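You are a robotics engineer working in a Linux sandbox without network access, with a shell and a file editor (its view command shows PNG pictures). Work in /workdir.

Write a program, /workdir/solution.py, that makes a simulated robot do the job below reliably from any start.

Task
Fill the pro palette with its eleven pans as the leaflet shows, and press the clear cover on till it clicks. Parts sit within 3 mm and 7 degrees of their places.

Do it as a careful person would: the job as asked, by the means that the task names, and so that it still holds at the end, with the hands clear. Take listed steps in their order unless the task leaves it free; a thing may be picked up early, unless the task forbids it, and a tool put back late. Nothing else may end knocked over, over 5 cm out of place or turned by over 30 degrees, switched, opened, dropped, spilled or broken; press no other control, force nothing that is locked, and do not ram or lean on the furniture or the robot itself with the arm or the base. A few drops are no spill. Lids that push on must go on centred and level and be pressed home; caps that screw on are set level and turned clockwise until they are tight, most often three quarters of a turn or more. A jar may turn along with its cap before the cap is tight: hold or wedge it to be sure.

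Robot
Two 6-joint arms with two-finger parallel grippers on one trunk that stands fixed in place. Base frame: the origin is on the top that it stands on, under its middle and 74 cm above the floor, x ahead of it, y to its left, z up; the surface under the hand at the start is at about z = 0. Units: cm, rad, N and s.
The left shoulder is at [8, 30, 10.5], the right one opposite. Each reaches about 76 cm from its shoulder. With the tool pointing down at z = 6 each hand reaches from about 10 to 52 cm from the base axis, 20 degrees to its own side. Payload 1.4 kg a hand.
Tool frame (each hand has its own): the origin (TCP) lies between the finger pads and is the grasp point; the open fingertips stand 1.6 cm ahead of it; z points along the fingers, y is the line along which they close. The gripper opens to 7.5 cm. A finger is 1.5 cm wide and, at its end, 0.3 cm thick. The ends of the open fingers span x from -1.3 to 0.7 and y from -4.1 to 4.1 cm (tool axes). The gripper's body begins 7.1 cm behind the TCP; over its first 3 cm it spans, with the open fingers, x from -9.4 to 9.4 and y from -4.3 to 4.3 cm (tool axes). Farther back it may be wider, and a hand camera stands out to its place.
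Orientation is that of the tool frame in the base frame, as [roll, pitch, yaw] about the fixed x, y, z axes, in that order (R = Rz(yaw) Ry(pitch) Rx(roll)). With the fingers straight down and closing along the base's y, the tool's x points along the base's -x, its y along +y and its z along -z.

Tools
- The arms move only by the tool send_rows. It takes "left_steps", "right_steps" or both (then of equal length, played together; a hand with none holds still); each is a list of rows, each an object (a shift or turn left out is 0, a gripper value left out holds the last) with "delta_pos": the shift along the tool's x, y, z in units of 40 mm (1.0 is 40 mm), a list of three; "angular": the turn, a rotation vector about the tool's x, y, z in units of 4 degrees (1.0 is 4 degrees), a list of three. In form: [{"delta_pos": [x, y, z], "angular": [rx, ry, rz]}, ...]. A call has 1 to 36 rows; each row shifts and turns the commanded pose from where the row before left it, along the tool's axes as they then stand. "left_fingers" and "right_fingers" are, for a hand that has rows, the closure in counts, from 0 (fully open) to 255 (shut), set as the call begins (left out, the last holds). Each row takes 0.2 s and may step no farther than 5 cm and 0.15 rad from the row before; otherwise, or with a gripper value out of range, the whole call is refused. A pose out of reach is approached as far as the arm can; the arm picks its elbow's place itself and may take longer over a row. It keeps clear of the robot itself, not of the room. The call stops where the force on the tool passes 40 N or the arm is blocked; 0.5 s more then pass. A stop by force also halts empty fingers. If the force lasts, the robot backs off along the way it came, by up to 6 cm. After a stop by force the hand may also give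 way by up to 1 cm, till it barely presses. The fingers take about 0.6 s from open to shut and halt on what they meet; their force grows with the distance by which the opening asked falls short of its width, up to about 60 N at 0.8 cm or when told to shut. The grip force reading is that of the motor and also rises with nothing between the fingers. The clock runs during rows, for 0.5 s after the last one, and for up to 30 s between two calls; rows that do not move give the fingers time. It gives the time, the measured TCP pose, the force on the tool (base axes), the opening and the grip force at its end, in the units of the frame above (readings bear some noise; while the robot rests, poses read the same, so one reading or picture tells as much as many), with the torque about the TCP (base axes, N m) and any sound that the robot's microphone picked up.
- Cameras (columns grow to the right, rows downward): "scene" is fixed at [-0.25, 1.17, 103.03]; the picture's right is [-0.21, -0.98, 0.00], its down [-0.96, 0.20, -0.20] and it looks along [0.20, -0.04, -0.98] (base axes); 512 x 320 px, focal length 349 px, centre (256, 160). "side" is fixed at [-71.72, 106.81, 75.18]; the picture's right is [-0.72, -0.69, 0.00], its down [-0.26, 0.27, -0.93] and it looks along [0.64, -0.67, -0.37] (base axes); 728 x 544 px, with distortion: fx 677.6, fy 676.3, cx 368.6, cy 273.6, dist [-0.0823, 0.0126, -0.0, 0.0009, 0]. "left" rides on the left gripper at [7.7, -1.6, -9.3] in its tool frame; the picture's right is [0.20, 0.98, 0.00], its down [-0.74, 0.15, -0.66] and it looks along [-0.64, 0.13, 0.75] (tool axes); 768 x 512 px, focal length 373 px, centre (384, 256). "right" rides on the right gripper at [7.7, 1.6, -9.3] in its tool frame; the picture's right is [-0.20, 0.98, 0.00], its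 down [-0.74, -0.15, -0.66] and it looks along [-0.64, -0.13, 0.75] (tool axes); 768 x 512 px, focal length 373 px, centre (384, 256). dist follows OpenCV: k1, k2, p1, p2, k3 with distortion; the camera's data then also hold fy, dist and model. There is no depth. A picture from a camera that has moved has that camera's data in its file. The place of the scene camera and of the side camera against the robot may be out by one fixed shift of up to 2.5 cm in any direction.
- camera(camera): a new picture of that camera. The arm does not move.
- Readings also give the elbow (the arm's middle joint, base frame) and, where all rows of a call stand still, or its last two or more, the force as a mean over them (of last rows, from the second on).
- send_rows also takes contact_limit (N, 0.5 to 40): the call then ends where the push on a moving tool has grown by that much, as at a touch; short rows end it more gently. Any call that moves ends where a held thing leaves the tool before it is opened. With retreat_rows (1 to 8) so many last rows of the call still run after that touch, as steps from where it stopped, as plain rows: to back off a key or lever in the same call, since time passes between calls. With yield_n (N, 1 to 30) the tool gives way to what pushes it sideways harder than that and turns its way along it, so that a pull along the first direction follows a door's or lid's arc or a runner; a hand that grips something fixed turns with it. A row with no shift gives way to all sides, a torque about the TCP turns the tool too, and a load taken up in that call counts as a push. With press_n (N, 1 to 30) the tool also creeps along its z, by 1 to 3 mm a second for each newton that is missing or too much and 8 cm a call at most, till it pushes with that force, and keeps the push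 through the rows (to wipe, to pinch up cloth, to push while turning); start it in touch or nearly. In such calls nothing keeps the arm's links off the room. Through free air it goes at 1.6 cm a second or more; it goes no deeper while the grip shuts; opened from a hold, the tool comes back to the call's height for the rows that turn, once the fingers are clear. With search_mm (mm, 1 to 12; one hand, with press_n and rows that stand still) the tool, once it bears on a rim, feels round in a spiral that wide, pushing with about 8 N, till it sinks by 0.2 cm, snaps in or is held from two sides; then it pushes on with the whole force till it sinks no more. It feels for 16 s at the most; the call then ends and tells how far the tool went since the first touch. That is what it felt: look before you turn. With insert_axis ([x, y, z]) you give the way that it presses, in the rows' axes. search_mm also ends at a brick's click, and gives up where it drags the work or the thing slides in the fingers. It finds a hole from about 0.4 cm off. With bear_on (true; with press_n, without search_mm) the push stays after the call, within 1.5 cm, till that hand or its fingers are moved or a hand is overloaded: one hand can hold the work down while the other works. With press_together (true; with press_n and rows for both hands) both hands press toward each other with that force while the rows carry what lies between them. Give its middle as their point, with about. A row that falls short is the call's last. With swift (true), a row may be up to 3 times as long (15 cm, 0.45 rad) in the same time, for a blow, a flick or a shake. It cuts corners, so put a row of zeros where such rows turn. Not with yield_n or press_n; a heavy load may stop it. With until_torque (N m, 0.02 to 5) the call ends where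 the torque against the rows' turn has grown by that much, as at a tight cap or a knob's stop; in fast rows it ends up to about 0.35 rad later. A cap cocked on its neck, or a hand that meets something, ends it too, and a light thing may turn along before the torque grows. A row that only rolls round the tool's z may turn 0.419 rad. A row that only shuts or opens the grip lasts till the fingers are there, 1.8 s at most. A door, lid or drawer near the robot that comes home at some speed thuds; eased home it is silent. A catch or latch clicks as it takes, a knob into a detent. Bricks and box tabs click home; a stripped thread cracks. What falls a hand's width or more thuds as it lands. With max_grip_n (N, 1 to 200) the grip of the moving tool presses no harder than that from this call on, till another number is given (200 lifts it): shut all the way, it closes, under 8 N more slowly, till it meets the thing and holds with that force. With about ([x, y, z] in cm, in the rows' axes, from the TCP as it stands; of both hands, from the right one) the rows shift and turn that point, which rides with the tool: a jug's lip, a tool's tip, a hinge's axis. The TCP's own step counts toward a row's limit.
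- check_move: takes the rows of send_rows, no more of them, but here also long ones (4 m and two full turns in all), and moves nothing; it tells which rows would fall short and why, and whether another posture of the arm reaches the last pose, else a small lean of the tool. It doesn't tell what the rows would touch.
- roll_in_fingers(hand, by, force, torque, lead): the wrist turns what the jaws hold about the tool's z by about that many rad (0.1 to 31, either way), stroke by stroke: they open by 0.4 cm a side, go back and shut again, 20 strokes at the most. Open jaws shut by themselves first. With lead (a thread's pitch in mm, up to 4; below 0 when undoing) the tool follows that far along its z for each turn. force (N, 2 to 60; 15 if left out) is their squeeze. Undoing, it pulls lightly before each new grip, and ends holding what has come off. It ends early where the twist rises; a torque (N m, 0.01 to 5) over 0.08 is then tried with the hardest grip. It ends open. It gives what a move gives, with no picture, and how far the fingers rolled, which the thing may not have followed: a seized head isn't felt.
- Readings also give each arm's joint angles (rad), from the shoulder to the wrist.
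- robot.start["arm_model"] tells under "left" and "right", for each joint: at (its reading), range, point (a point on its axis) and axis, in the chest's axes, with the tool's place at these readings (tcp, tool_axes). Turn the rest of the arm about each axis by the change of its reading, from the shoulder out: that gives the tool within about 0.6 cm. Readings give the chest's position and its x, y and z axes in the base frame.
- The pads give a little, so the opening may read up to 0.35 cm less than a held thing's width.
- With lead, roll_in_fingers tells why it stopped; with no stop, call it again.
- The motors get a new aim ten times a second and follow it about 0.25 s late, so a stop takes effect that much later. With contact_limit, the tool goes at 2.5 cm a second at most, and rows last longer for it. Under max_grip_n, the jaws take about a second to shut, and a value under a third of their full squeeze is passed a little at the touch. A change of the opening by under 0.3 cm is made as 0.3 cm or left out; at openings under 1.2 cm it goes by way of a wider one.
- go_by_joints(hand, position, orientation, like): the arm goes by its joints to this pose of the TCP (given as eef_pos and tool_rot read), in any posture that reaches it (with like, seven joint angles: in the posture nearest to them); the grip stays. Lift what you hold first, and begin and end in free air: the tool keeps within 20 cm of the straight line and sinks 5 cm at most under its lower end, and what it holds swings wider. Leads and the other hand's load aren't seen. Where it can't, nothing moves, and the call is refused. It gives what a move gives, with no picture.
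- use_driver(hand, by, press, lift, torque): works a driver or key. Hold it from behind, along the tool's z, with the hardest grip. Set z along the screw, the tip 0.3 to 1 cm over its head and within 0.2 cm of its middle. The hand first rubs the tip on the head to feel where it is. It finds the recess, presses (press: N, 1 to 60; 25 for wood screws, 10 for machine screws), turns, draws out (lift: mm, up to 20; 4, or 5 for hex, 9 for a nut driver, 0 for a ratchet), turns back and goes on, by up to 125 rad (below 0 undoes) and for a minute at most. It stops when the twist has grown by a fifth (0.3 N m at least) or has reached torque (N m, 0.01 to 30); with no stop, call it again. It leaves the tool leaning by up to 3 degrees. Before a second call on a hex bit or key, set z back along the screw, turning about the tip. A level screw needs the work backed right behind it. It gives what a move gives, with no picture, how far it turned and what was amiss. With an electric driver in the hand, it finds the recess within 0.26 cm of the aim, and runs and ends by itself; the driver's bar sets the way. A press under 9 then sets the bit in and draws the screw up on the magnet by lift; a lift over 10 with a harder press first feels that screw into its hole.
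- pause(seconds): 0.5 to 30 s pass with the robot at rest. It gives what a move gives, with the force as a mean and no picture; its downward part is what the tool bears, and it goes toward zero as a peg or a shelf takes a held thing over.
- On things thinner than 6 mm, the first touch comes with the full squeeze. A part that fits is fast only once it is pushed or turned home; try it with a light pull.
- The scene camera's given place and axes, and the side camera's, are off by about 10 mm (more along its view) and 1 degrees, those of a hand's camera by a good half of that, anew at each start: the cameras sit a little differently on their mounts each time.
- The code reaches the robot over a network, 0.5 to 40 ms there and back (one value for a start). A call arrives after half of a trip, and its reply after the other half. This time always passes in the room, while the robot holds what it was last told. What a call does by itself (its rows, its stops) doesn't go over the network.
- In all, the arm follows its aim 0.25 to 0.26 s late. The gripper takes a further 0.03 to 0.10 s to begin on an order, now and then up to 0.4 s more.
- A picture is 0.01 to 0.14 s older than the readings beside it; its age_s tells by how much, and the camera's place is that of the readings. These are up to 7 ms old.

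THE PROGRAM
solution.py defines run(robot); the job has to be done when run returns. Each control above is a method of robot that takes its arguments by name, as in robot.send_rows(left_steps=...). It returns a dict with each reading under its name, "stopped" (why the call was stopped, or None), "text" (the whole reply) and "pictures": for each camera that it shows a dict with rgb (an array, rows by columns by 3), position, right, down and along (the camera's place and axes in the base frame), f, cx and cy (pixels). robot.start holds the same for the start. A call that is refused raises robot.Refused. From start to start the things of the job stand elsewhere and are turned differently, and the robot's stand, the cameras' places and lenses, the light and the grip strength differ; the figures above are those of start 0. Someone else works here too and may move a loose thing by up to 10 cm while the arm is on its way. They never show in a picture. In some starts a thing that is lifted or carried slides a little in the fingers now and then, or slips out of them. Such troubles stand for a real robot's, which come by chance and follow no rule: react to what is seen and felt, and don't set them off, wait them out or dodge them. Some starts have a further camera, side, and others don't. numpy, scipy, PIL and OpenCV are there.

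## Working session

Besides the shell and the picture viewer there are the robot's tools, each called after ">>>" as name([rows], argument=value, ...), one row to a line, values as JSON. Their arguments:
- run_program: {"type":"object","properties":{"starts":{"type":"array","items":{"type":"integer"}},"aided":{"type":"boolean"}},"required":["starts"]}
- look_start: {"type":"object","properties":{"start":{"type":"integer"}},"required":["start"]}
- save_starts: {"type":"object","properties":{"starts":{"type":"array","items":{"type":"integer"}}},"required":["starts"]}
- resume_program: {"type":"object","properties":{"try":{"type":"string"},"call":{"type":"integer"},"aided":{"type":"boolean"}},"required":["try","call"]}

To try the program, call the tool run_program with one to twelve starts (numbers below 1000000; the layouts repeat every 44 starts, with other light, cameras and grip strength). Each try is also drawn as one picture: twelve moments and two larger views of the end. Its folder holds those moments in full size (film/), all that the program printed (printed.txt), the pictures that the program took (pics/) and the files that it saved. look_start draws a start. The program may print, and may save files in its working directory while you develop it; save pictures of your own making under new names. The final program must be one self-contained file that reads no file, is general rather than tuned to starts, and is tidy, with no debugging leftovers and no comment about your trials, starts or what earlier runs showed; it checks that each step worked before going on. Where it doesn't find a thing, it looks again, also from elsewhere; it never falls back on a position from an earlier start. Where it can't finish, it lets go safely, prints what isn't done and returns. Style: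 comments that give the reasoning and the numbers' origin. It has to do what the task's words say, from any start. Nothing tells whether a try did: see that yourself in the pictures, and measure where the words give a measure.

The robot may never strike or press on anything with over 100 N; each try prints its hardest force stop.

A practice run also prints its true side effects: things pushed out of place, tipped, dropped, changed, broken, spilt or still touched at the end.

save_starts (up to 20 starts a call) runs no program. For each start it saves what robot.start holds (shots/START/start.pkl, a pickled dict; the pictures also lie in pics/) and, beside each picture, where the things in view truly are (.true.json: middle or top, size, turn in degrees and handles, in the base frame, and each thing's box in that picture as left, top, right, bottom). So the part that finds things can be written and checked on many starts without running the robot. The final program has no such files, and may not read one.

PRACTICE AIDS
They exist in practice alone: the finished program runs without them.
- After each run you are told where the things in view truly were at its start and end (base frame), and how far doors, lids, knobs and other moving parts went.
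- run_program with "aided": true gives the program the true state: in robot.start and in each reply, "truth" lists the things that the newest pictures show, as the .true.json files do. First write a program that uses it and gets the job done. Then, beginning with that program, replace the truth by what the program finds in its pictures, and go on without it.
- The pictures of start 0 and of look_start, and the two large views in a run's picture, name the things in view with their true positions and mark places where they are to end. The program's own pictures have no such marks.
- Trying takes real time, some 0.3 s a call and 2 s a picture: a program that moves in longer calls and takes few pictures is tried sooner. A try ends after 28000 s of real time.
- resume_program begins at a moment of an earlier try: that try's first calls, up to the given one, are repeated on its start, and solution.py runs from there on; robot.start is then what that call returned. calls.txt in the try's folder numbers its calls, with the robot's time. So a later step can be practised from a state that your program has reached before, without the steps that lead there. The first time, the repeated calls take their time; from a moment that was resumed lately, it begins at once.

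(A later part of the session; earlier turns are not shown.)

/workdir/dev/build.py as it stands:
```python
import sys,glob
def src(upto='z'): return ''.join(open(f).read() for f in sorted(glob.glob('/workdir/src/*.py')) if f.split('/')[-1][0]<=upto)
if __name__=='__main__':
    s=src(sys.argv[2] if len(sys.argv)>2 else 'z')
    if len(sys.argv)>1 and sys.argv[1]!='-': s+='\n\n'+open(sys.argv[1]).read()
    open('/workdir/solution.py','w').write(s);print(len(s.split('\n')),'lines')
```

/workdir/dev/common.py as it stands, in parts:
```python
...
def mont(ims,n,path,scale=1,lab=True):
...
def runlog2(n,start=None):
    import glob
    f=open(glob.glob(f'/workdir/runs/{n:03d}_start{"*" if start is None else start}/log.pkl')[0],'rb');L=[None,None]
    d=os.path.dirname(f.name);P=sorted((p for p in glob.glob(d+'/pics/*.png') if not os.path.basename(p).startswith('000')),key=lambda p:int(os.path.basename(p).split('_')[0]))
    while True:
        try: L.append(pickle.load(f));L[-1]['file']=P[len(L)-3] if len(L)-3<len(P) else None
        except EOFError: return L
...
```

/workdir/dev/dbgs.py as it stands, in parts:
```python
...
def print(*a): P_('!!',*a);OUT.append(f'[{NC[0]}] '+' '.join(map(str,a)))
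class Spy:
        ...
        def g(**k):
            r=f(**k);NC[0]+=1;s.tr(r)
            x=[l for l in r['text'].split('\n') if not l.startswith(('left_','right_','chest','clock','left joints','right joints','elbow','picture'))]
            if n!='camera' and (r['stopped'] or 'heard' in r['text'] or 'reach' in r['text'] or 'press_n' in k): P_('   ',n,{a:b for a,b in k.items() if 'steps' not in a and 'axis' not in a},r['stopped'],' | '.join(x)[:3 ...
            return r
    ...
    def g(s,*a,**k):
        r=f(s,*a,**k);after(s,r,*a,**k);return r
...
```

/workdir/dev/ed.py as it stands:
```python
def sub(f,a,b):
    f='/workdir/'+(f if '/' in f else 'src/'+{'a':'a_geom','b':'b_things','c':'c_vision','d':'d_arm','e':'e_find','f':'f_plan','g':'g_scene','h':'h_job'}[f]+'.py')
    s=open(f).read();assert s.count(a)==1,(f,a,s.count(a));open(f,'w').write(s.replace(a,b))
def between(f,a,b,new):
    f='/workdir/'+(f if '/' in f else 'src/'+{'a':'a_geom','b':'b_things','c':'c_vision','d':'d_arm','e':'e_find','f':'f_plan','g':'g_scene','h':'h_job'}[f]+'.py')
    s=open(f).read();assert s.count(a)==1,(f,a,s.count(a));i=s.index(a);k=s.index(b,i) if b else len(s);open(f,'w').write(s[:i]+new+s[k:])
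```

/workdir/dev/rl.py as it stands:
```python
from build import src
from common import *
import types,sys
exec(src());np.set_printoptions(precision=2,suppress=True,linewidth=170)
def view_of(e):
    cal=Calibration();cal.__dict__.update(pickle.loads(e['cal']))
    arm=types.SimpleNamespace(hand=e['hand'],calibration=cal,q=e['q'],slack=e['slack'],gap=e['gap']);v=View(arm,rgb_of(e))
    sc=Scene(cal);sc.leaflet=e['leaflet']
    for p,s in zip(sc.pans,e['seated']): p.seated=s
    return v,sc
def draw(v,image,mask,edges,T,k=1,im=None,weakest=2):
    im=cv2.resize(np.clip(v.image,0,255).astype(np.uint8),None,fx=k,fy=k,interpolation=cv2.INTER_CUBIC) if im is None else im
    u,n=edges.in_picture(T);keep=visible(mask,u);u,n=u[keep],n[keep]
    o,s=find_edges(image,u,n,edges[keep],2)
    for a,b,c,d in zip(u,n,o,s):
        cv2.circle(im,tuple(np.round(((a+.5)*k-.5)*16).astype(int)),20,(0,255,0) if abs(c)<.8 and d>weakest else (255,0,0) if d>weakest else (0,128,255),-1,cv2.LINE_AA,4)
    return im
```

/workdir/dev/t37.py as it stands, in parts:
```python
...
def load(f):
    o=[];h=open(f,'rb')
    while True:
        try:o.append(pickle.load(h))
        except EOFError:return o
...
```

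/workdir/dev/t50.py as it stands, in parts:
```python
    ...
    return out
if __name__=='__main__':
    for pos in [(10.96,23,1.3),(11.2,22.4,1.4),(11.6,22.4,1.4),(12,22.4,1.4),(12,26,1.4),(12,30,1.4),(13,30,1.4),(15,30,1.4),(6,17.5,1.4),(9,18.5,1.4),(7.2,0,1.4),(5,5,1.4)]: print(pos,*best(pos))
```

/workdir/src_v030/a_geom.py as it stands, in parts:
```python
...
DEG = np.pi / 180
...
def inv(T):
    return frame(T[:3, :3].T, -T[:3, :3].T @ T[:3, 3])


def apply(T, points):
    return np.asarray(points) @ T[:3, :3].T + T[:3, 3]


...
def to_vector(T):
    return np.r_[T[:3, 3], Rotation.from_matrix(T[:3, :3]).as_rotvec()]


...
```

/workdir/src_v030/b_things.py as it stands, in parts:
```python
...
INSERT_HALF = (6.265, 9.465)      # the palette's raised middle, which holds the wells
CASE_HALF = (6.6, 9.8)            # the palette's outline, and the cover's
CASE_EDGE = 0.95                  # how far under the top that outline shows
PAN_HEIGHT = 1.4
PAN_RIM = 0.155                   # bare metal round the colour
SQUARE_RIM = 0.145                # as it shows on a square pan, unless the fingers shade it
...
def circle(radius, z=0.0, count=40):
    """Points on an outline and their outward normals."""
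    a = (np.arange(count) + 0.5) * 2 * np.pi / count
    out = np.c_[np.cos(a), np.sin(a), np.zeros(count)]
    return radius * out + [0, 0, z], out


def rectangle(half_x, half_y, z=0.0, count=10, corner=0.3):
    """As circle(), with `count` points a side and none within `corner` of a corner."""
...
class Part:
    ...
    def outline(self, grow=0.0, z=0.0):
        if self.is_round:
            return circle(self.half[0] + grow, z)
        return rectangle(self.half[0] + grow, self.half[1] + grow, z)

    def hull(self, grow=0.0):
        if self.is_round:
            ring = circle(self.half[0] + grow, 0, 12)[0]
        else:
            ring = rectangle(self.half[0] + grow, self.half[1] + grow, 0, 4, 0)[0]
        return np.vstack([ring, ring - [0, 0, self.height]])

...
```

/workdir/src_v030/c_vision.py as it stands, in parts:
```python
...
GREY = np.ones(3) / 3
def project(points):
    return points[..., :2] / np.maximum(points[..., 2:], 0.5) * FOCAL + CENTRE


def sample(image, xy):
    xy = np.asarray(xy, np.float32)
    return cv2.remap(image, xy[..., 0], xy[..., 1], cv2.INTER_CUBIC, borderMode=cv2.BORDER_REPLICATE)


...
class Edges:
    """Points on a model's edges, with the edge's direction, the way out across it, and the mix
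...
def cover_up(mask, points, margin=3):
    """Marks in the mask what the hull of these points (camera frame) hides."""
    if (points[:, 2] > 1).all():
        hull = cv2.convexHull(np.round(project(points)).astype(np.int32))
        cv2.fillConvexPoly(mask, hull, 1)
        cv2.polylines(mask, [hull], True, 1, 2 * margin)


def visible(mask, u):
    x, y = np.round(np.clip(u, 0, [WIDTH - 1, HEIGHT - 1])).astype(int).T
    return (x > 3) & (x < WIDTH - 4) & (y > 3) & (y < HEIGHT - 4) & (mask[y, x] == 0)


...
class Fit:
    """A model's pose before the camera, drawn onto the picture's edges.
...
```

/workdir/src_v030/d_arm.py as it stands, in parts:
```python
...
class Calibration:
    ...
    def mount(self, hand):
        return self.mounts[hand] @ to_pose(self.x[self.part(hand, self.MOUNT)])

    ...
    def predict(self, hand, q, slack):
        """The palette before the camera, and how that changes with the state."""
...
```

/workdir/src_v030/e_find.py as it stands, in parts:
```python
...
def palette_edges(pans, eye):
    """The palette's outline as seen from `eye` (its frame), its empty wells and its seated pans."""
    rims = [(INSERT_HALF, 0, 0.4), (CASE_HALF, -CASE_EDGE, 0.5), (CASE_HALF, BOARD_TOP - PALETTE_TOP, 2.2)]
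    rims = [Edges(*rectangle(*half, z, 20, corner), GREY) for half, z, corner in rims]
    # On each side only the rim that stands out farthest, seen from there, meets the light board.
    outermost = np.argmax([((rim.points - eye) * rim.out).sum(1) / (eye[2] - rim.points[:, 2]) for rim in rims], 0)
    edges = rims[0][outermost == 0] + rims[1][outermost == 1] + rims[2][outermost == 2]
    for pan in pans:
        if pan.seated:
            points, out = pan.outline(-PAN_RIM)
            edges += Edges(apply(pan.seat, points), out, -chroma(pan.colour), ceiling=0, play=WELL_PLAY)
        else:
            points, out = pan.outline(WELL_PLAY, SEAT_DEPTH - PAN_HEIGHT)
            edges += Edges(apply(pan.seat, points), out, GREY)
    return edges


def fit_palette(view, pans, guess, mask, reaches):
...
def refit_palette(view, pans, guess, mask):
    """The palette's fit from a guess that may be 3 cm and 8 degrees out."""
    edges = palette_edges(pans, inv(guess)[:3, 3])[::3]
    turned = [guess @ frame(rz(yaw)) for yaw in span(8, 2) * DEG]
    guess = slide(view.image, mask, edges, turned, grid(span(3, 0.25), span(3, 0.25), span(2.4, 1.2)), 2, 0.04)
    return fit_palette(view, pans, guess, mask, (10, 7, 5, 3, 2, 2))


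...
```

```bash
cd /workdir/dev && cat v3.py; grep -n "teal" ../runs/031_start171/dbg.txt | sed -n 12,60p | cut -c1-150; python v3.py 31:171 62,63,64,69
```

```text
from common import *
import sys
n,*s=sys.argv[1].split(':');L=runlog2(int(n),s[0] if s else None);idx=[int(i) for i in sys.argv[2].split(',')]
x0,y0,x1,y1=[int(v) for v in sys.argv[3].split(',')] if len(sys.argv)>3 else (0,0,768,512)
n=int(sys.argv[4]) if len(sys.argv)>4 else 2
mont([rgb_of(L[i])[y0:y1,x0:x1] for i in idx],n,'/workdir/dev/a.png',1400/n/(x1-x0),lab=idx)
153:[287]       entered teal shadow pan aside 0.37 up 0.95 stretch 1.000
157:[294]       entered teal shadow pan aside 0.08 up 0.82 stretch 1.000
161:[309]       entered teal shadow pan aside 0.39 up 1.03 stretch 1.000
165:[318]       entered teal shadow pan aside 0.08 up 0.97 stretch 1.000
169:[330]       entered teal shadow pan aside 0.01 up 0.78 stretch 1.000
171:[332] !! Setback: the teal shadow pan didn't go into its seat
174:[340] grip teal shadow pan at [13.1  7.3  1.4] tilt 0 left pitch 8 gap 4.4 cost 0.2 direct cpu 34
177:[346]       pre teal shadow pan expect 0.66 seen 0.71 match 1.00 d [ 0.05 -0.03 -0.06] x -0.03 y 0.02 tilt 0.5
182:[357]       entered teal shadow pan aside 0.06 up 0.13 stretch 1.000
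184:[360]    home teal shadow pan True 0.04 -0.05 0.4 0.0
221:[422]    home teal shadow pan True 0.04 0.09 4.2 0.0
233:[425]    home teal shadow pan True 0.07 -0.06 0.6 0.0
```

View /workdir/dev/a.png

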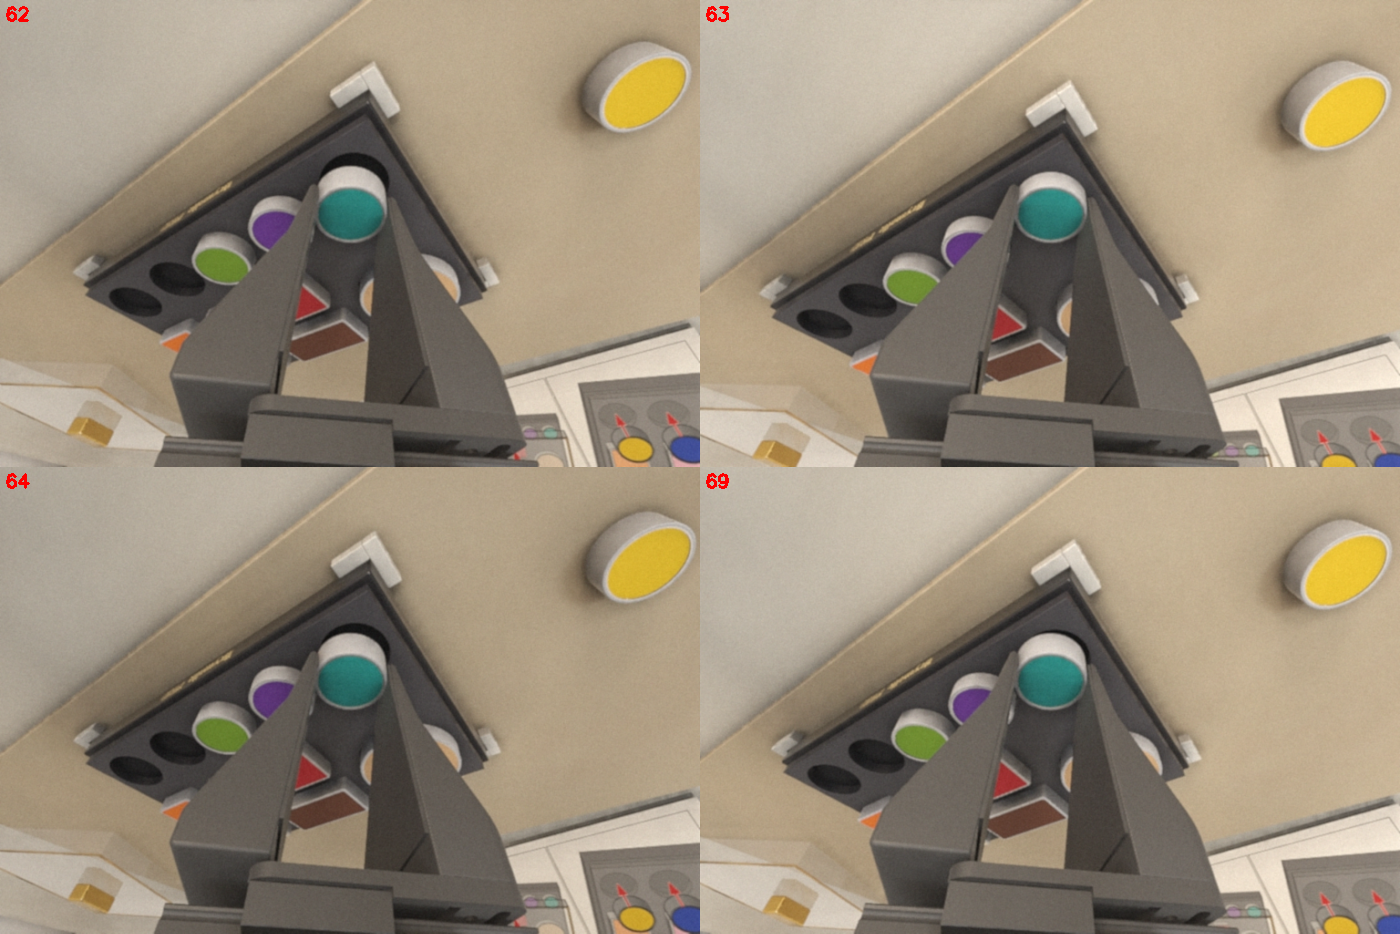

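```bash
cd /workdir/dev && cat ../src/c_vision.py && cat > t51.py <<'E'
from rl import *
n,s=sys.argv[1].split(':');L=runlog2(int(n),s);ims=[]
for i in map(int,sys.argv[2].split(',')):
    e=L[i];v,sc=view_of(e);cal=v.calibration;mask=v.mask.copy()
    part=next((p for p in sc.parts if p.name==e['held']),None)
    if part is not None and not part.is_cover: cover_up(mask,apply(inv(cal.mount(v.hand))@e['hold'],part.hull(.15)))
    guess=cal.predict(v.hand,v.q,v.slack)[0]
    fit=fit_palette(v,sc.pans,guess,mask,(7,4,2,2));f2=refit_palette(v,sc.pans,guess,mask)
    print(i,fit.match,fit.seen,to_vector(inv(guess)@fit.pose)*[10,10,10,57,57,57],'refit',f2.match,to_vector(inv(guess)@f2.pose)*[10,10,10,57,57,57])
    if part is not None:
        P=inv(cal.mount(v.hand))@e['hold']
        for T in (guess,fit.pose,f2.pose): print('   foot',apply(inv(T@part.seat)@P,[0,0,-part.height]).round(2)+[0,0,part.height])
    ims.append(draw(v,v.image,mask,palette_edges(sc.pans,inv(guess)[:3,3]),guess,3,weakest=v.light/100)[150:1250,150:1750])
mont(ims,1,'a.png',1400/1600)
E
python t51.py 31:171 63
```

```text
# ---------------------------------------------------------------- fitting models to edges

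# The hand cameras' data; a pixel's middle has a whole number here, so the centre is half a pixel less.
FOCAL, CENTRE, WIDTH, HEIGHT = 373.0, np.array([383.5, 255.5]), 768, 512
GREY = np.ones(3) / 3


def project(points):
    return points[..., :2] / np.maximum(points[..., 2:], 0.5) * FOCAL + CENTRE


def sample(image, xy):
    xy = np.asarray(xy, np.float32)
    return cv2.remap(image, xy[..., 0], xy[..., 1], cv2.INTER_CUBIC, borderMode=cv2.BORDER_REPLICATE)


def chroma(colour):
    """The direction in RGB in which this colour differs from grey."""
    return unit(colour - np.mean(colour))


class Edges:
    """Points on a model's edges, with the edge's direction, the way out across it, and the mix
    of R, G and B that rises on that way out. A rise beyond `ceiling` belongs to the background;
    `play` (cm) is how far the edge may be from where the model has it."""

    def __init__(self, points, out, rises, along=None, ceiling=np.inf, play=0.0):
        self.points, self.out = points, out
        self.rises = np.broadcast_to(rises, points.shape)
        self.along = np.c_[-out[:, 1], out[:, 0], out[:, 2] * 0] if along is None else along
        self.ceiling, self.play = np.broadcast_to(ceiling, len(points)), np.broadcast_to(play, len(points))

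    def __getitem__(self, keep):
        return Edges(**{name: values[keep] for name, values in vars(self).items()})

    def __add__(self, other):
        return Edges(**{name: np.concatenate([values, getattr(other, name)]) for name, values in vars(self).items()})

    def in_picture(self, T):
        """Pixel places and outward pixel normals when the model stands at T before the camera."""
        u = project(apply(T, self.points))
        t = project(apply(T, self.points + 0.01 * self.along)) - u
        n = unit(np.c_[t[:, 1], -t[:, 0]])
        out = project(apply(T, self.points + 0.01 * self.out)) - u
        return u, n * np.sign((n * out).sum(1))[:, None]


def cover_up(mask, points, margin=3):
    """Marks in the mask what the hull of these points (camera frame) hides."""
    if (points[:, 2] > 1).all():
        hull = cv2.convexHull(np.round(project(points)).astype(np.int32))
        cv2.fillConvexPoly(mask, hull, 1)
        cv2.polylines(mask, [hull], True, 1, 2 * margin)


def visible(mask, u):
    x, y = np.round(np.clip(u, 0, [WIDTH - 1, HEIGHT - 1])).astype(int).T
    return (x > 3) & (x < WIDTH - 4) & (y > 3) & (y < HEIGHT - 4) & (mask[y, x] == 0)


def find_edges(image, u, n, edges, reach):
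    """How far along its normal the steepest rise lies from each point (px), and how steep it is."""
    s = np.arange(-reach - 1, reach + 1.01, 0.5)
    line = u[:, None] + s[None, :, None] * n[:, None]
    side = np.c_[-n[:, 1], n[:, 0]][:, None]
    profile = np.einsum("ijk,ik->ij", sum(sample(image, line + a * side) for a in (-1.2, 0, 1.2)) / 3, edges.rises)
    profile = np.minimum(profile, edges.ceiling[:, None])
    slope, s = profile[:, 2:] - profile[:, :-2], s[1:-1]
    peak = (slope[:, 1:-1] >= slope[:, :-2]) & (slope[:, 1:-1] >= slope[:, 2:])
    score = np.where(peak, slope[:, 1:-1] * np.exp(-0.5 * (s[1:-1] / reach) ** 2), 0)
    rows, i = np.arange(len(u)), score.argmax(1) + 1
    before, top, after = slope[rows, i - 1], slope[rows, i], slope[rows, i + 1]
    offset = s[i] + np.clip(0.25 * (before - after) / np.minimum(before - 2 * top + after, -1e-6), -0.5, 0.5)
    return offset, np.where(score.max(1) > 0, top, 0)


class Fit:
    """A model's pose before the camera, drawn onto the picture's edges.

    `spread` says how far the guess may be out (cm and rad, in the model's axes); `reaches` are
    the search distances (px) of the passes. Afterwards `match` is the share of the visible edge
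    points that lie on an edge, `seen` their number, and `information` the inverse covariance.
    """

    def __init__(self, image, mask, edges, guess, spread, reaches, weakest=2.0):
        self.pose, self.match, self.seen, self.information = guess, 0.0, 0, np.zeros((6, 6))
        prior = np.diag(1 / np.square(spread))
        for reach in reaches:
            u, n = edges.in_picture(self.pose)
            keep = visible(mask, u) & (apply(self.pose, edges.points)[:, 2] > 2)
            self.seen = int(keep.sum())
            if self.seen < 8:
                self.match = 0.0
                return
            points, u, n = edges.points[keep], u[keep], n[keep]
            offset, strength = find_edges(image, u, n, edges[keep], reach)
            target, found = u + offset[:, None] * n, strength > weakest
            # Edges are good to about 0.2 px, but neighbours err alike: count each as 0.6 px.
            play = edges.play[keep] * FOCAL / apply(self.pose, points)[:, 2]
            sigma = max(0.6, reach / 4) + 2 * play
            for soft in (reach / 2, reach / 4, reach / 5, reach / 5):
                P = apply(self.pose, points)
                miss = ((project(P) - target) * n).sum(1)
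                grad = FOCAL / P[:, 2:] * np.c_[n, -(n * P[:, :2]).sum(1) / P[:, 2]] @ self.pose[:3, :3]
                J = np.c_[grad, np.cross(points, grad)]
                weight = found / (1 + (miss / (soft + play)) ** 2) / sigma ** 2
                self.information = J.T @ (weight[:, None] * J)
                pull = J.T @ (weight * miss) + prior @ to_vector(inv(guess) @ self.pose)
                self.pose = self.pose @ to_pose(-np.linalg.solve(self.information + prior, pull))
            self.match = float(np.mean(found & (np.abs(miss) < 0.8 + play)))


def slide(image, mask, edges, poses, shifts, blur, cap):
    """A coarse, wide search: which of these poses, shifted, has the picture rise most across the edges."""
    soft = np.log(cv2.GaussianBlur(image, (0, 0), blur) + 10)
    gx, gy = (cv2.Sobel(soft, cv2.CV_32F, a, 1 - a) / 8 * (mask == 0)[..., None] for a in (1, 0))
    best, best_score = poses[0], -np.inf
    for T in poses:
        n = edges.in_picture(T)[1]
        u = project(apply(T, edges.points)[None] + shifts[:, None]).astype(np.float32)
        rise = sum(np.einsum("ijk,jk->ij", cv2.remap(g, u[..., 0], u[..., 1], cv2.INTER_NEAREST), n[:, [k]] * edges.rises)
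                   for k, g in enumerate((gx, gy)))
        score = np.clip(rise, -cap, cap).mean(1)
        if score.max() > best_score:
            best, best_score = frame(p=shifts[score.argmax()]) @ T, score.max()
    return best


# ---------------------------------------------------------------- the fingers in the picture
# Corners of one finger as (x, outward from its pad, z) in the tool frame, triangulated from both
# hand cameras: the tip's three, then two up the edge that faces the camera, two up the far edge.
FINGER = np.array([[0.495, 0.001, 1.385], [0.565, 0.268, 1.422], [-0.541, 0, 1.37],
                   [0.575, 0.753, -1.336], [0.59, 1.859, -4.0], [-1.873, 0.008, -0.1], [-3.779, 0.14, -2.2]])
TIP = 1.4


def nominal_mount(hand):
    """The hand camera in the tool frame, as the robot's description gives it."""
    s = SIDE[hand]
    along = unit([-0.643, 0.133 * s, 0.754])
    right = np.array([0.2035 * s, 0.979, 0])
    right = unit(right - along * (right @ along))
    return frame(np.array([right, np.cross(along, right), along]).T, [7.73, -1.59 * s, -9.32])


def finger_edges(gap):
    """The outline of the open, dark fingers against a lighter ground."""
    points, along, out = [], [], []
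    for s in (1, -1):
        corner = FINGER * [1, s, 1] + [0, s * gap / 2, 0]
        for a, b, count, start, end, way in ((0, 1, 2, 0.3, 0.7, (0, 0, 1)), (1, 3, 10, 0.1, 0.93, (0, s, 0)),
                                             (3, 4, 12, 0.07, 1, (0, s, 0)), (0, 2, 5, 0.2, 0.85, (0, -s, 0)),
                                             (2, 5, 8, 0.12, 1, (0, -s, 0)), (5, 6, 8, 0, 1, (0, -s, 0))):
            points.append(corner[a] + np.linspace(start, end, count)[:, None] * (corner[b] - corner[a]))
            along += [corner[b] - corner[a]] * count
            out += [way] * count
    return Edges(np.vstack(points), np.array(out, float), GREY, np.array(along))


def finger_mask(mount, gap):
    """What the fingers and the gripper's body hide."""
    mask = np.zeros((HEIGHT, WIDTH), np.uint8)
    tip = np.vstack([FINGER[[0, 1, 2, 3, 5]], [[0.6, 0, -1.4], [-0.55, 0.27, 1.4], [-2.9, 0.75, -1.3]]])
    root = np.vstack([FINGER[[3, 4, 5, 6]], [[0.6, 0, -1.4], [0.7, 0, -6.5], [0.7, 2.6, -5.6], [-8.2, 0, -7]]])
    for s, part in itertools.product((1, -1), (tip, root)):
        cover_up(mask, apply(inv(mount), part * [1, s, 1] + [0, s * gap / 2, 0]))
    mask[430:] = 1
    return mask


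def prepare(rgb):
    return cv2.GaussianBlur(np.asarray(rgb, np.float32), (0, 0), 0.6)


def fit_mount(hand, image, gap):
    """The tool's pose before its camera, from the open fingers' outline."""
    edges, free = finger_edges(gap), np.zeros((HEIGHT, WIDTH), np.uint8)
    shifts = grid(span(1.75, 0.125), span(1.75, 0.125), span(2.2, 0.2))
    guess = slide(image, free, edges, [inv(nominal_mount(hand))], shifts, 2.5, 0.06)
    return Fit(image, free, edges, guess, [0.5, 0.5, 0.5, 0.008, 0.008, 0.008], (10, 6, 3, 2, 2), 6)
63 0.7869565217391304 230 [ 0.11 -0.1  -0.36 -0.19  0.12 -0.05] refit 0.7869565217391304 [ 0.11 -0.1  -0.35 -0.18  0.12 -0.05]
   foot [-0.13  0.29  0.21]
   foot [-0.15  0.3   0.27]
   foot [-0.14  0.3   0.26]
```

View /workdir/dev/a.png

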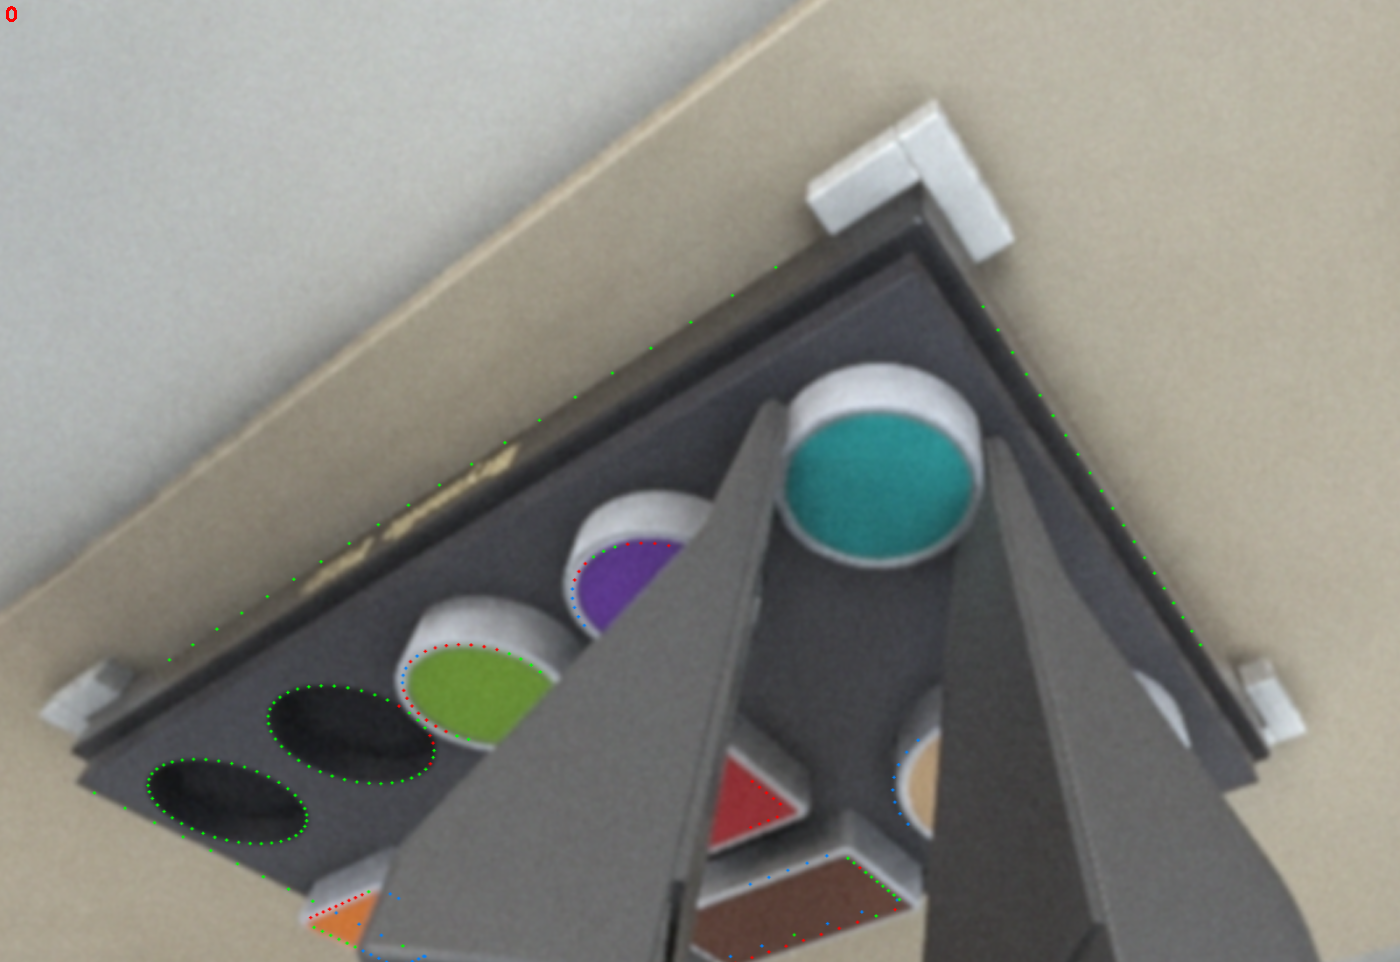

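```bash
cd /workdir/dev && cat > t52.py <<'E'
from rl import *
n,s=sys.argv[1].split(':');L=runlog2(int(n),s);ims=[]
for i in map(int,sys.argv[2].split(',')):
    e=L[i];v,sc=view_of(e);cal=v.calibration;mask=v.mask.copy()
    part=next((p for p in sc.parts if p.name==e['held']),None)
    if part is not None and not part.is_cover: cover_up(mask,apply(inv(cal.mount(v.hand))@e['hold'],part.hull(.15)))
    guess=cal.predict(v.hand,v.q,v.slack)[0]
    E=palette_edges(sc.pans,inv(guess)[:3,3]);inner=(np.abs(E.points[:,0])<6.2)&(np.abs(E.points[:,1])<9.4)
    E2=E[inner];E2.play=E2.play*0.2
    fit=Fit(v.image,mask,E2,guess,[1,1,1,.06,.06,.06],(7,4,2,2),v.light/100)
    print(i,fit.match,fit.seen,to_vector(inv(guess)@fit.pose)*[10,10,10,57,57,57],'eye',inv(fit.pose)[:3,3])
    if part is not None:
        P=inv(cal.mount(v.hand))@e['hold']
        for T in (guess,fit.pose): print('   foot',apply(inv(T@part.seat)@P,[0,0,-part.height]).round(2)+[0,0,part.height])
    im=draw(v,v.image,mask,E,fit.pose,3,weakest=v.light/100)
    for half,z,c in ((INSERT_HALF,0,(255,255,0)),(CASE_HALF,-CASE_EDGE,(255,0,255)),(CASE_HALF,-2,(0,255,255))):
        for a in project(apply(fit.pose,rectangle(*half,z,30,0)[0])): cv2.circle(im,tuple(np.round(((a+.5)*3-.5)*16).astype(int)),14,c,-1,cv2.LINE_AA,4)
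    ims.append(im[150:1250,150:1750])
mont(ims,1,'a.png',1400/1600)
E
python t52.py 31:171 63
```

```text
63 0.7807486631016043 187 [-0.61  2.06  1.3   0.06  0.07 -0.06] eye [-11.03  12.03  11.15]
   foot [-0.13  0.29  0.21]
   foot [-0.07  0.08  0.07]
```

View /workdir/dev/a.png

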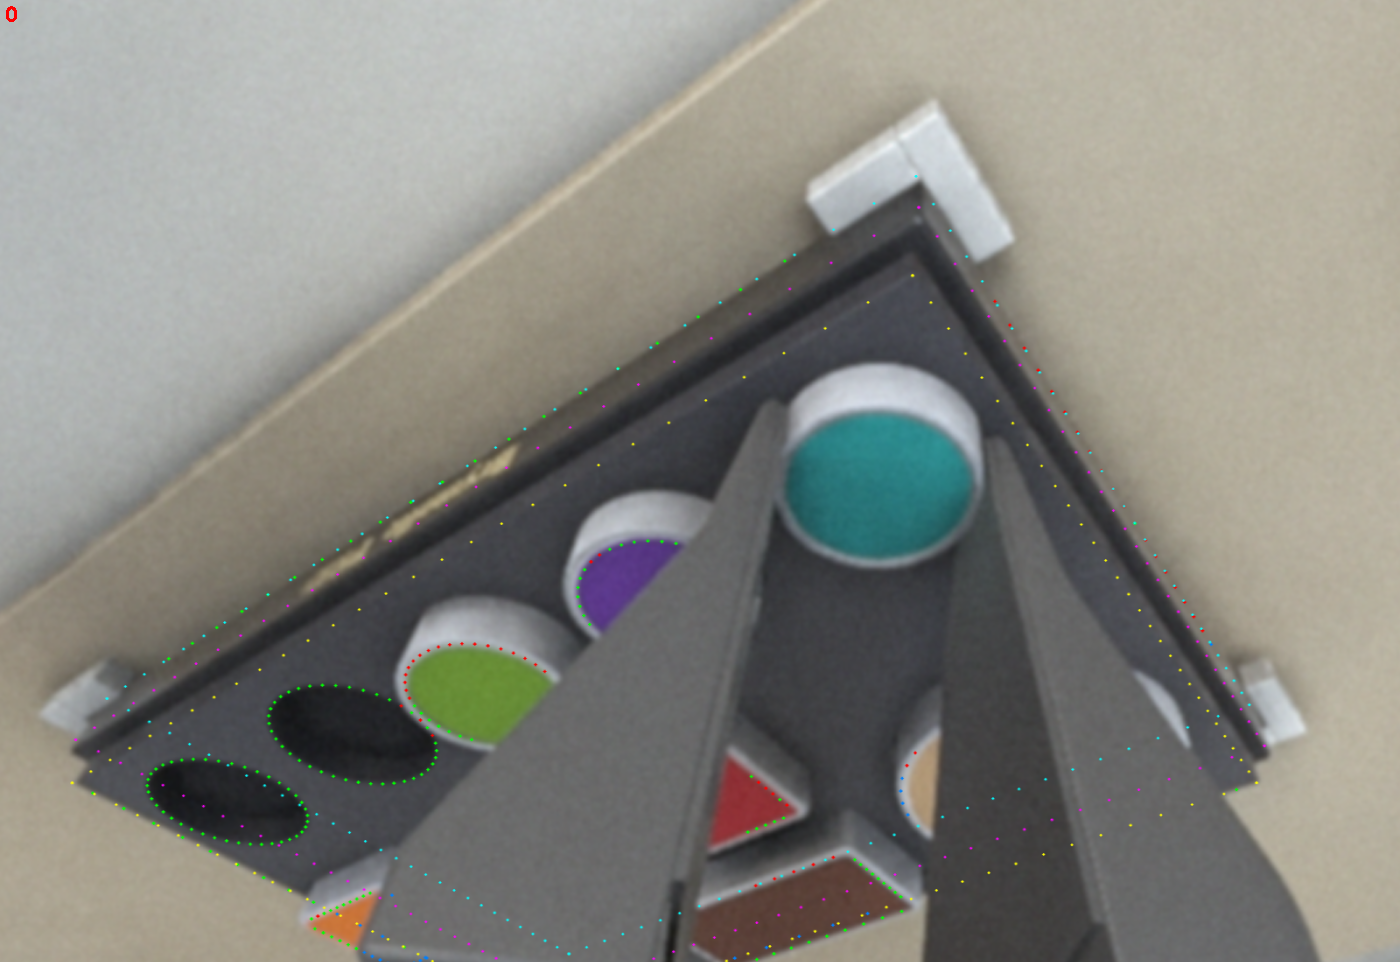

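```bash
cd /workdir/dev && cat > t53.py <<'E'
from rl import *
import glob
from multiprocessing import Pool
def one(d):
    n,s=os.path.basename(d).split('_start');L=runlog2(int(n),s);out=[]
    for e in L[2:]:
        if 'cal' not in e or e['held']=='cover' or sum(e['seated'])>6: continue
        v,sc=view_of(e);cal=v.calibration;mask=v.mask.copy()
        if not sc.has_palette: continue
        part=next((p for p in sc.parts if p.name==e['held']),None)
        if part is not None: cover_up(mask,apply(inv(cal.mount(v.hand))@e['hold'],part.hull(.15)))
        guess=cal.predict(v.hand,v.q,v.slack)[0]
        if np.linalg.norm(guess[:3,3])>26: continue
        E=palette_edges(sc.pans,inv(guess)[:3,3]);inner=(np.abs(E.points[:,0])<6.2)&(np.abs(E.points[:,1])<9.4)
        fit=Fit(v.image,mask,E[inner],guess,[.3,.3,.3,.003,.003,.01],(4,2,2),v.light/100)
        if fit.match<.8 or fit.seen<130: continue
        T=fit.pose;eye=inv(T)[:3,3]
        pts,o=rectangle(*CASE_HALF,0,20,2.2)
        for k in range(4):
            p,oo=pts[20*k:20*k+20],o[20*k]
            a=np.arctan2((eye-p[0])@oo,eye[2]+1)   # >0: wall is seen
            # sample along 'out' in the plane z=-1
            t=np.arange(-1.0,1.61,.02)
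            P=p[:,None]+[0,0,-1]+t[None,:,None]*oo
            u=project(apply(T,P));ok=visible(mask,u.reshape(-1,2)).reshape(20,-1).all(1)&(apply(T,p)[:,2]>3)&(np.linalg.norm(apply(T,p),axis=1)<22)
            if ok.sum()<5: continue
            prof=np.median(sample(v.image,u[ok]).mean(2),0)/v.light
            out.append((a,k,prof,eye[2]))
    return out
if __name__=='__main__':
    with Pool(8) as p: R=sum(p.map(one,sorted(glob.glob('/workdir/runs/030_*'))),[])
    pickle.dump(R,open('o3.pkl','wb'));R.sort(key=lambda r:r[0]);print(len(R))
    t=np.arange(-1.0,1.61,.02)
    A=np.arange(-50,50,.25);im=np.zeros((len(A),len(t),3))
    a=np.array([r[0] for r in R])/DEG
    for i,x in enumerate(A):
        j=np.abs(a-x).argmin()
        if abs(a[j]-x)<1: im[i]=(R[j][2]/R[j][2][-8:].mean())[:,None]**.6*230
        else: im[i]=(0,0,80)
    im=cv2.resize(np.clip(im,0,255).astype(np.uint8),None,fx=8,fy=2.5,interpolation=cv2.INTER_NEAREST)
    for x in A[::4]:
        y=int((x+50)*4*2.5)
        for off,z,c in ((-.335,0,(255,255,0)),(0,-.95,(255,0,255)),(0,-2,(0,255,255)),(0,-.6,(0,255,0))):
            tt=off+(-1-z)*np.tan(x*DEG);cv2.circle(im,(int((tt+1)/.02*8+4),y),1,c,-1)
        if x%10==0: cv2.putText(im,str(x),(5,y),0,.5,(255,0,0),1)
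    cv2.imwrite('a.png',im[:,:,::-1])
E
nproc; python t53.py
```

```text
2
744
```

View /workdir/dev/a.png

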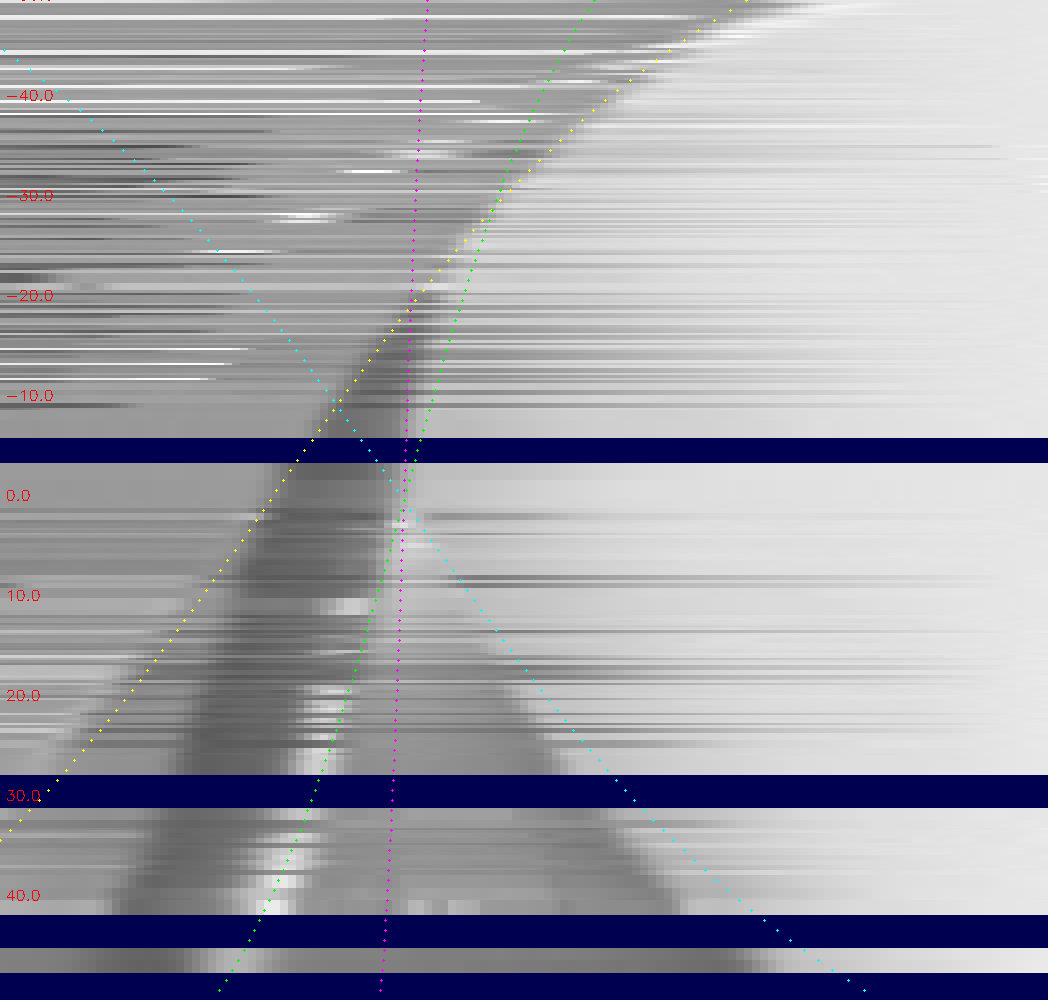

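```bash
cd /workdir/dev && cat > t54.py <<'E'
import pickle,numpy as np
R=pickle.load(open('o3.pkl','rb'));t=np.arange(-1.0,1.61,.02);DEG=np.pi/180
from scipy.ndimage import gaussian_filter1d as g
def edge(prof,c,w=.13):
    d=np.gradient(g(prof,1),t);k=np.flatnonzero(np.abs(t-c)<w);i=k[d[k].argmax()]
    if i in (k[0],k[-1]): return np.nan,0
    return t[i]+.02*.5*(d[i-1]-d[i+1])/(d[i-1]-2*d[i]+d[i+1]),d[i]
for lo in range(-55,50,5):
    S=[r for r in R if lo<=r[0]/DEG<lo+5]
    if not S: continue
    o=f'{lo:4d} n{len(S):3d}'
    for name,off,z in (('ins',-.335,0),('ledge',-.025,-.68),('foot',-.025,-1.86)):
        E=np.array([np.array(edge(r[2],off+(-1-z)*np.tan(r[0])))-[off+(-1-z)*np.tan(r[0]),0] for r in S])
        ok=~np.isnan(E[:,0])
        o+=f' | {name} '+(f'{np.median(E[ok,0]):6.3f} ±{np.subtract(*np.percentile(E[ok,0],[84,16]))/2:5.3f} s{np.median(E[:,1]):4.2f} {ok.mean():.1f}' if ok.any() else ' '*23)
    print(o)
E
python t54.py
```

```text
Traceback (most recent call last):
  File "/workdir/dev/t54.py", line 13, in <module>
    E=np.array([np.array(edge(r[2],off+(-1-z)*np.tan(r[0])))-[off+(-1-z)*np.tan(r[0]),0] for r in S])
                         ~~~~^^^^^^^^^^^^^^^^^^^^^^^^^^^^^^
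  File "/workdir/dev/t54.py", line 5, in edge
    d=np.gradient(g(prof,1),t);k=np.flatnonzero(np.abs(t-c)<w);i=k[d[k].argmax()]
                                                                   ~~~~~~~~~~~^^
ValueError: attempt to get argmax of an empty sequence
```

```bash
cd /workdir/dev && sed -i 's/k=np.flatnonzero(np.abs(t-c)<w);i=k\[d\[k\].argmax()\]/k=np.flatnonzero(np.abs(t-c)<w)\n    if len(k)<3: return np.nan,0\n    i=k[d[k].argmax()]/' t54.py && python t54.py
```

```text
 -55 n 27 | ins  0.073 ±0.038 s0.04 0.6 | ledge -0.021 ±0.078 s0.04 0.7 | foot  0.066 ±0.000 s0.00 0.0
 -50 n 63 | ins  0.038 ±0.031 s3.20 0.7 | ledge  0.003 ±0.062 s0.06 0.7 | foot  0.048 ±0.058 s0.01 0.5
 -45 n 88 | ins  0.023 ±0.049 s3.04 0.9 | ledge -0.003 ±0.070 s0.04 0.6 | foot  0.015 ±0.073 s0.05 0.8
 -40 n106 | ins  0.016 ±0.010 s2.56 1.0 | ledge -0.041 ±0.063 s0.00 0.4 | foot -0.005 ±0.063 s0.13 0.7
 -35 n103 | ins  0.005 ±0.013 s2.25 1.0 | ledge  0.092 ±0.016 s0.00 0.3 | foot  0.014 ±0.070 s0.09 0.7
 -30 n 80 | ins -0.006 ±0.010 s3.05 1.0 | ledge  0.050 ±0.029 s3.05 1.0 | foot  0.015 ±0.062 s0.10 0.8
 -25 n 41 | ins  0.051 ±0.019 s2.27 1.0 | ledge  0.003 ±0.009 s2.27 1.0 | foot -0.050 ±0.064 s0.07 0.7
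 -20 n 74 | ins  0.087 ±0.022 s1.78 0.7 | ledge -0.003 ±0.008 s2.07 1.0 | foot  0.004 ±0.072 s0.07 0.7
 -15 n 25 | ins                         | ledge -0.008 ±0.008 s2.36 1.0 | foot -0.038 ±0.070 s0.09 0.8
 -10 n  4 | ins                         | ledge -0.008 ±0.003 s3.30 1.0 | foot                        
  -5 n  2 | ins                         | ledge  0.001 ±0.003 s2.92 1.0 | foot  0.044 ±0.009 s2.92 1.0
   0 n 16 | ins -0.087 ±0.072 s0.22 0.6 | ledge  0.004 ±0.005 s4.06 0.9 | foot -0.053 ±0.032 s4.06 1.0
   5 n 11 | ins -0.082 ±0.018 s0.00 0.5 | ledge  0.008 ±0.005 s4.24 0.9 | foot -0.103 ±0.000 s0.00 0.1
  10 n 21 | ins -0.024 ±0.062 s0.00 0.6 | ledge  0.016 ±0.008 s1.92 0.9 | foot  0.022 ±0.021 s0.62 0.9
  15 n 34 | ins  0.055 ±0.023 s0.00 0.6 | ledge  0.016 ±0.065 s1.34 0.9 | foot  0.016 ±0.009 s1.43 0.8
  20 n 18 | ins  0.080 ±0.053 s0.00 0.3 | ledge -0.085 ±0.044 s4.59 1.0 | foot  0.004 ±0.006 s2.81 1.0
  25 n  4 | ins                         | ledge -0.086 ±0.004 s4.81 1.0 | foot  0.000 ±0.001 s3.04 1.0
  30 n 10 | ins  0.048 ±0.035 s-0.01 0.8 | ledge -0.097 ±0.022 s0.66 0.6 | foot  0.007 ±0.007 s1.74 1.0
  35 n  9 | ins                         | ledge -0.088 ±0.004 s0.61 0.6 | foot  0.007 ±0.006 s1.56 1.0
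  40 n  1 | ins                         | ledge -0.080 ±0.000 s3.23 1.0 | foot -0.011 ±0.000 s2.23 1.0
  45 n  2 | ins                         | ledge                         | foot  0.030 ±0.001 s2.71 1.0
```

```bash
cd /workdir/dev && grep -n "CASE_EDGE" ../src/*.py; cat > e17.py <<'E'
from ed import *
sub('b','''CASE_HALF = (6.6, 9.8)            # the palette's outline, and the cover's
CASE_EDGE = 0.95                  # how far under the top that outline shows
''','''CASE_HALF = (6.6, 9.8)            # the palette's outline, and the cover's
WALL_HALF = (6.575, 9.775)        # the palette's wall shows its rounded edges a little inside that,
WALL_LEDGE, WALL_FOOT = 0.68, 1.86  # this far under the top
''')
between('e','''    rims = [(INSERT_HALF, 0, 0.4)''','''    for pan in pans:
        if pan.seated:
            points, out = pan.outline(-PAN_RIM)''','''    # Which rim of a side stands against the light depends on the angle at which its wall faces the eye: the
    # insert's from behind; then the ledge's, as at a graze the glossy wall mirrors the board; then the foot's.
    edges = []
    for half, z, corner, least, most in ((INSERT_HALF, 0, 0.4, -90, -25), (WALL_HALF, -WALL_LEDGE, 0.5, -25, 13),
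                                         (WALL_HALF, -WALL_FOOT, 2.2, 18, 90)):
        points, out = rectangle(*half, z, 20, corner)
        angle = np.arctan2(((eye - points) * out).sum(1), eye[2] - z) / DEG
        edges.append(Edges(points, out, GREY)[(least <= angle) & (angle < most)])
    edges = edges[0] + edges[1] + edges[2]
''')
E
cat ed.py; python e17.py; sed -n '/^def palette_edges/,/^def fit_palette/p' ../src/e_find.py; python t51.py 31:171 62,63,64,69
```

```text
../src/b_things.py:13:CASE_EDGE = 0.95                  # how far under the top that outline shows
../src/e_find.py:71:    rims = [(INSERT_HALF, 0, 0.4), (CASE_HALF, -CASE_EDGE, 0.5), (CASE_HALF, BOARD_TOP - PALETTE_TOP, 2.2)]
def sub(f,a,b):
    f='/workdir/'+(f if '/' in f else 'src/'+{'a':'a_geom','b':'b_things','c':'c_vision','d':'d_arm','e':'e_find','f':'f_plan','g':'g_scene','h':'h_job'}[f]+'.py')
    s=open(f).read();assert s.count(a)==1,(f,a,s.count(a));open(f,'w').write(s.replace(a,b))
def between(f,a,b,new):
    f='/workdir/'+(f if '/' in f else 'src/'+{'a':'a_geom','b':'b_things','c':'c_vision','d':'d_arm','e':'e_find','f':'f_plan','g':'g_scene','h':'h_job'}[f]+'.py')
    s=open(f).read();assert s.count(a)==1,(f,a,s.count(a));i=s.index(a);k=s.index(b,i) if b else len(s);open(f,'w').write(s[:i]+new+s[k:])
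def palette_edges(pans, eye):
    """The palette's outline as seen from `eye` (its frame), its empty wells and its seated pans."""
    # Which rim of a side stands against the light depends on the angle at which its wall faces the eye: the
    # insert's from behind; then the ledge's, as at a graze the glossy wall mirrors the board; then the foot's.
    edges = []
    for half, z, corner, least, most in ((INSERT_HALF, 0, 0.4, -90, -25), (WALL_HALF, -WALL_LEDGE, 0.5, -25, 13),
                                         (WALL_HALF, -WALL_FOOT, 2.2, 18, 90)):
        points, out = rectangle(*half, z, 20, corner)
        angle = np.arctan2(((eye - points) * out).sum(1), eye[2] - z) / DEG
        edges.append(Edges(points, out, GREY)[(least <= angle) & (angle < most)])
    edges = edges[0] + edges[1] + edges[2]
    for pan in pans:
        if pan.seated:
            points, out = pan.outline(-PAN_RIM)
            edges += Edges(apply(pan.seat, points), out, -chroma(pan.colour), ceiling=0, play=WELL_PLAY)
        else:
            points, out = pan.outline(WELL_PLAY, SEAT_DEPTH - PAN_HEIGHT)
            edges += Edges(apply(pan.seat, points), out, GREY)
    return edges


def fit_palette(view, pans, guess, mask, reaches):
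62 0.9439655172413793 232 [-1.02  2.82  1.9   0.38  0.28  0.13] refit 0.9402390438247012 [-1.24  2.91  2.03  0.48  0.38  0.17]
   foot [ 0.11 -0.07  1.09]
   foot [ 0.23 -0.34  0.83]
   foot [ 0.26 -0.34  0.8 ]
63 0.8986784140969163 227 [-1.26  3.04  1.86  0.3   0.3   0.16] refit 0.9030837004405287 [-1.27  3.05  1.88  0.31  0.3   0.16]
   foot [-0.13  0.29  0.21]
   foot [ 0.02 -0.01 -0.03]
   foot [ 0.02 -0.01 -0.04]
64 0.9508196721311475 244 [-1.26  3.08  2.09  0.41  0.32  0.14] refit 0.96875 [-1.09  3.01  2.01  0.32  0.23  0.1 ]
   foot [ 0.06 -0.05  0.93]
   foot [ 0.2  -0.34  0.65]
   foot [ 0.18 -0.34  0.67]
69 0.9611650485436893 206 [-0.99  2.89  2.    0.36  0.24  0.05] refit 0.9047619047619048 [-1.29  2.95  2.12  0.42  0.16  0.18]
   foot [ 0.   -0.03  0.59]
   foot [ 0.11 -0.32  0.32]
   foot [ 0.15 -0.31  0.31]
```

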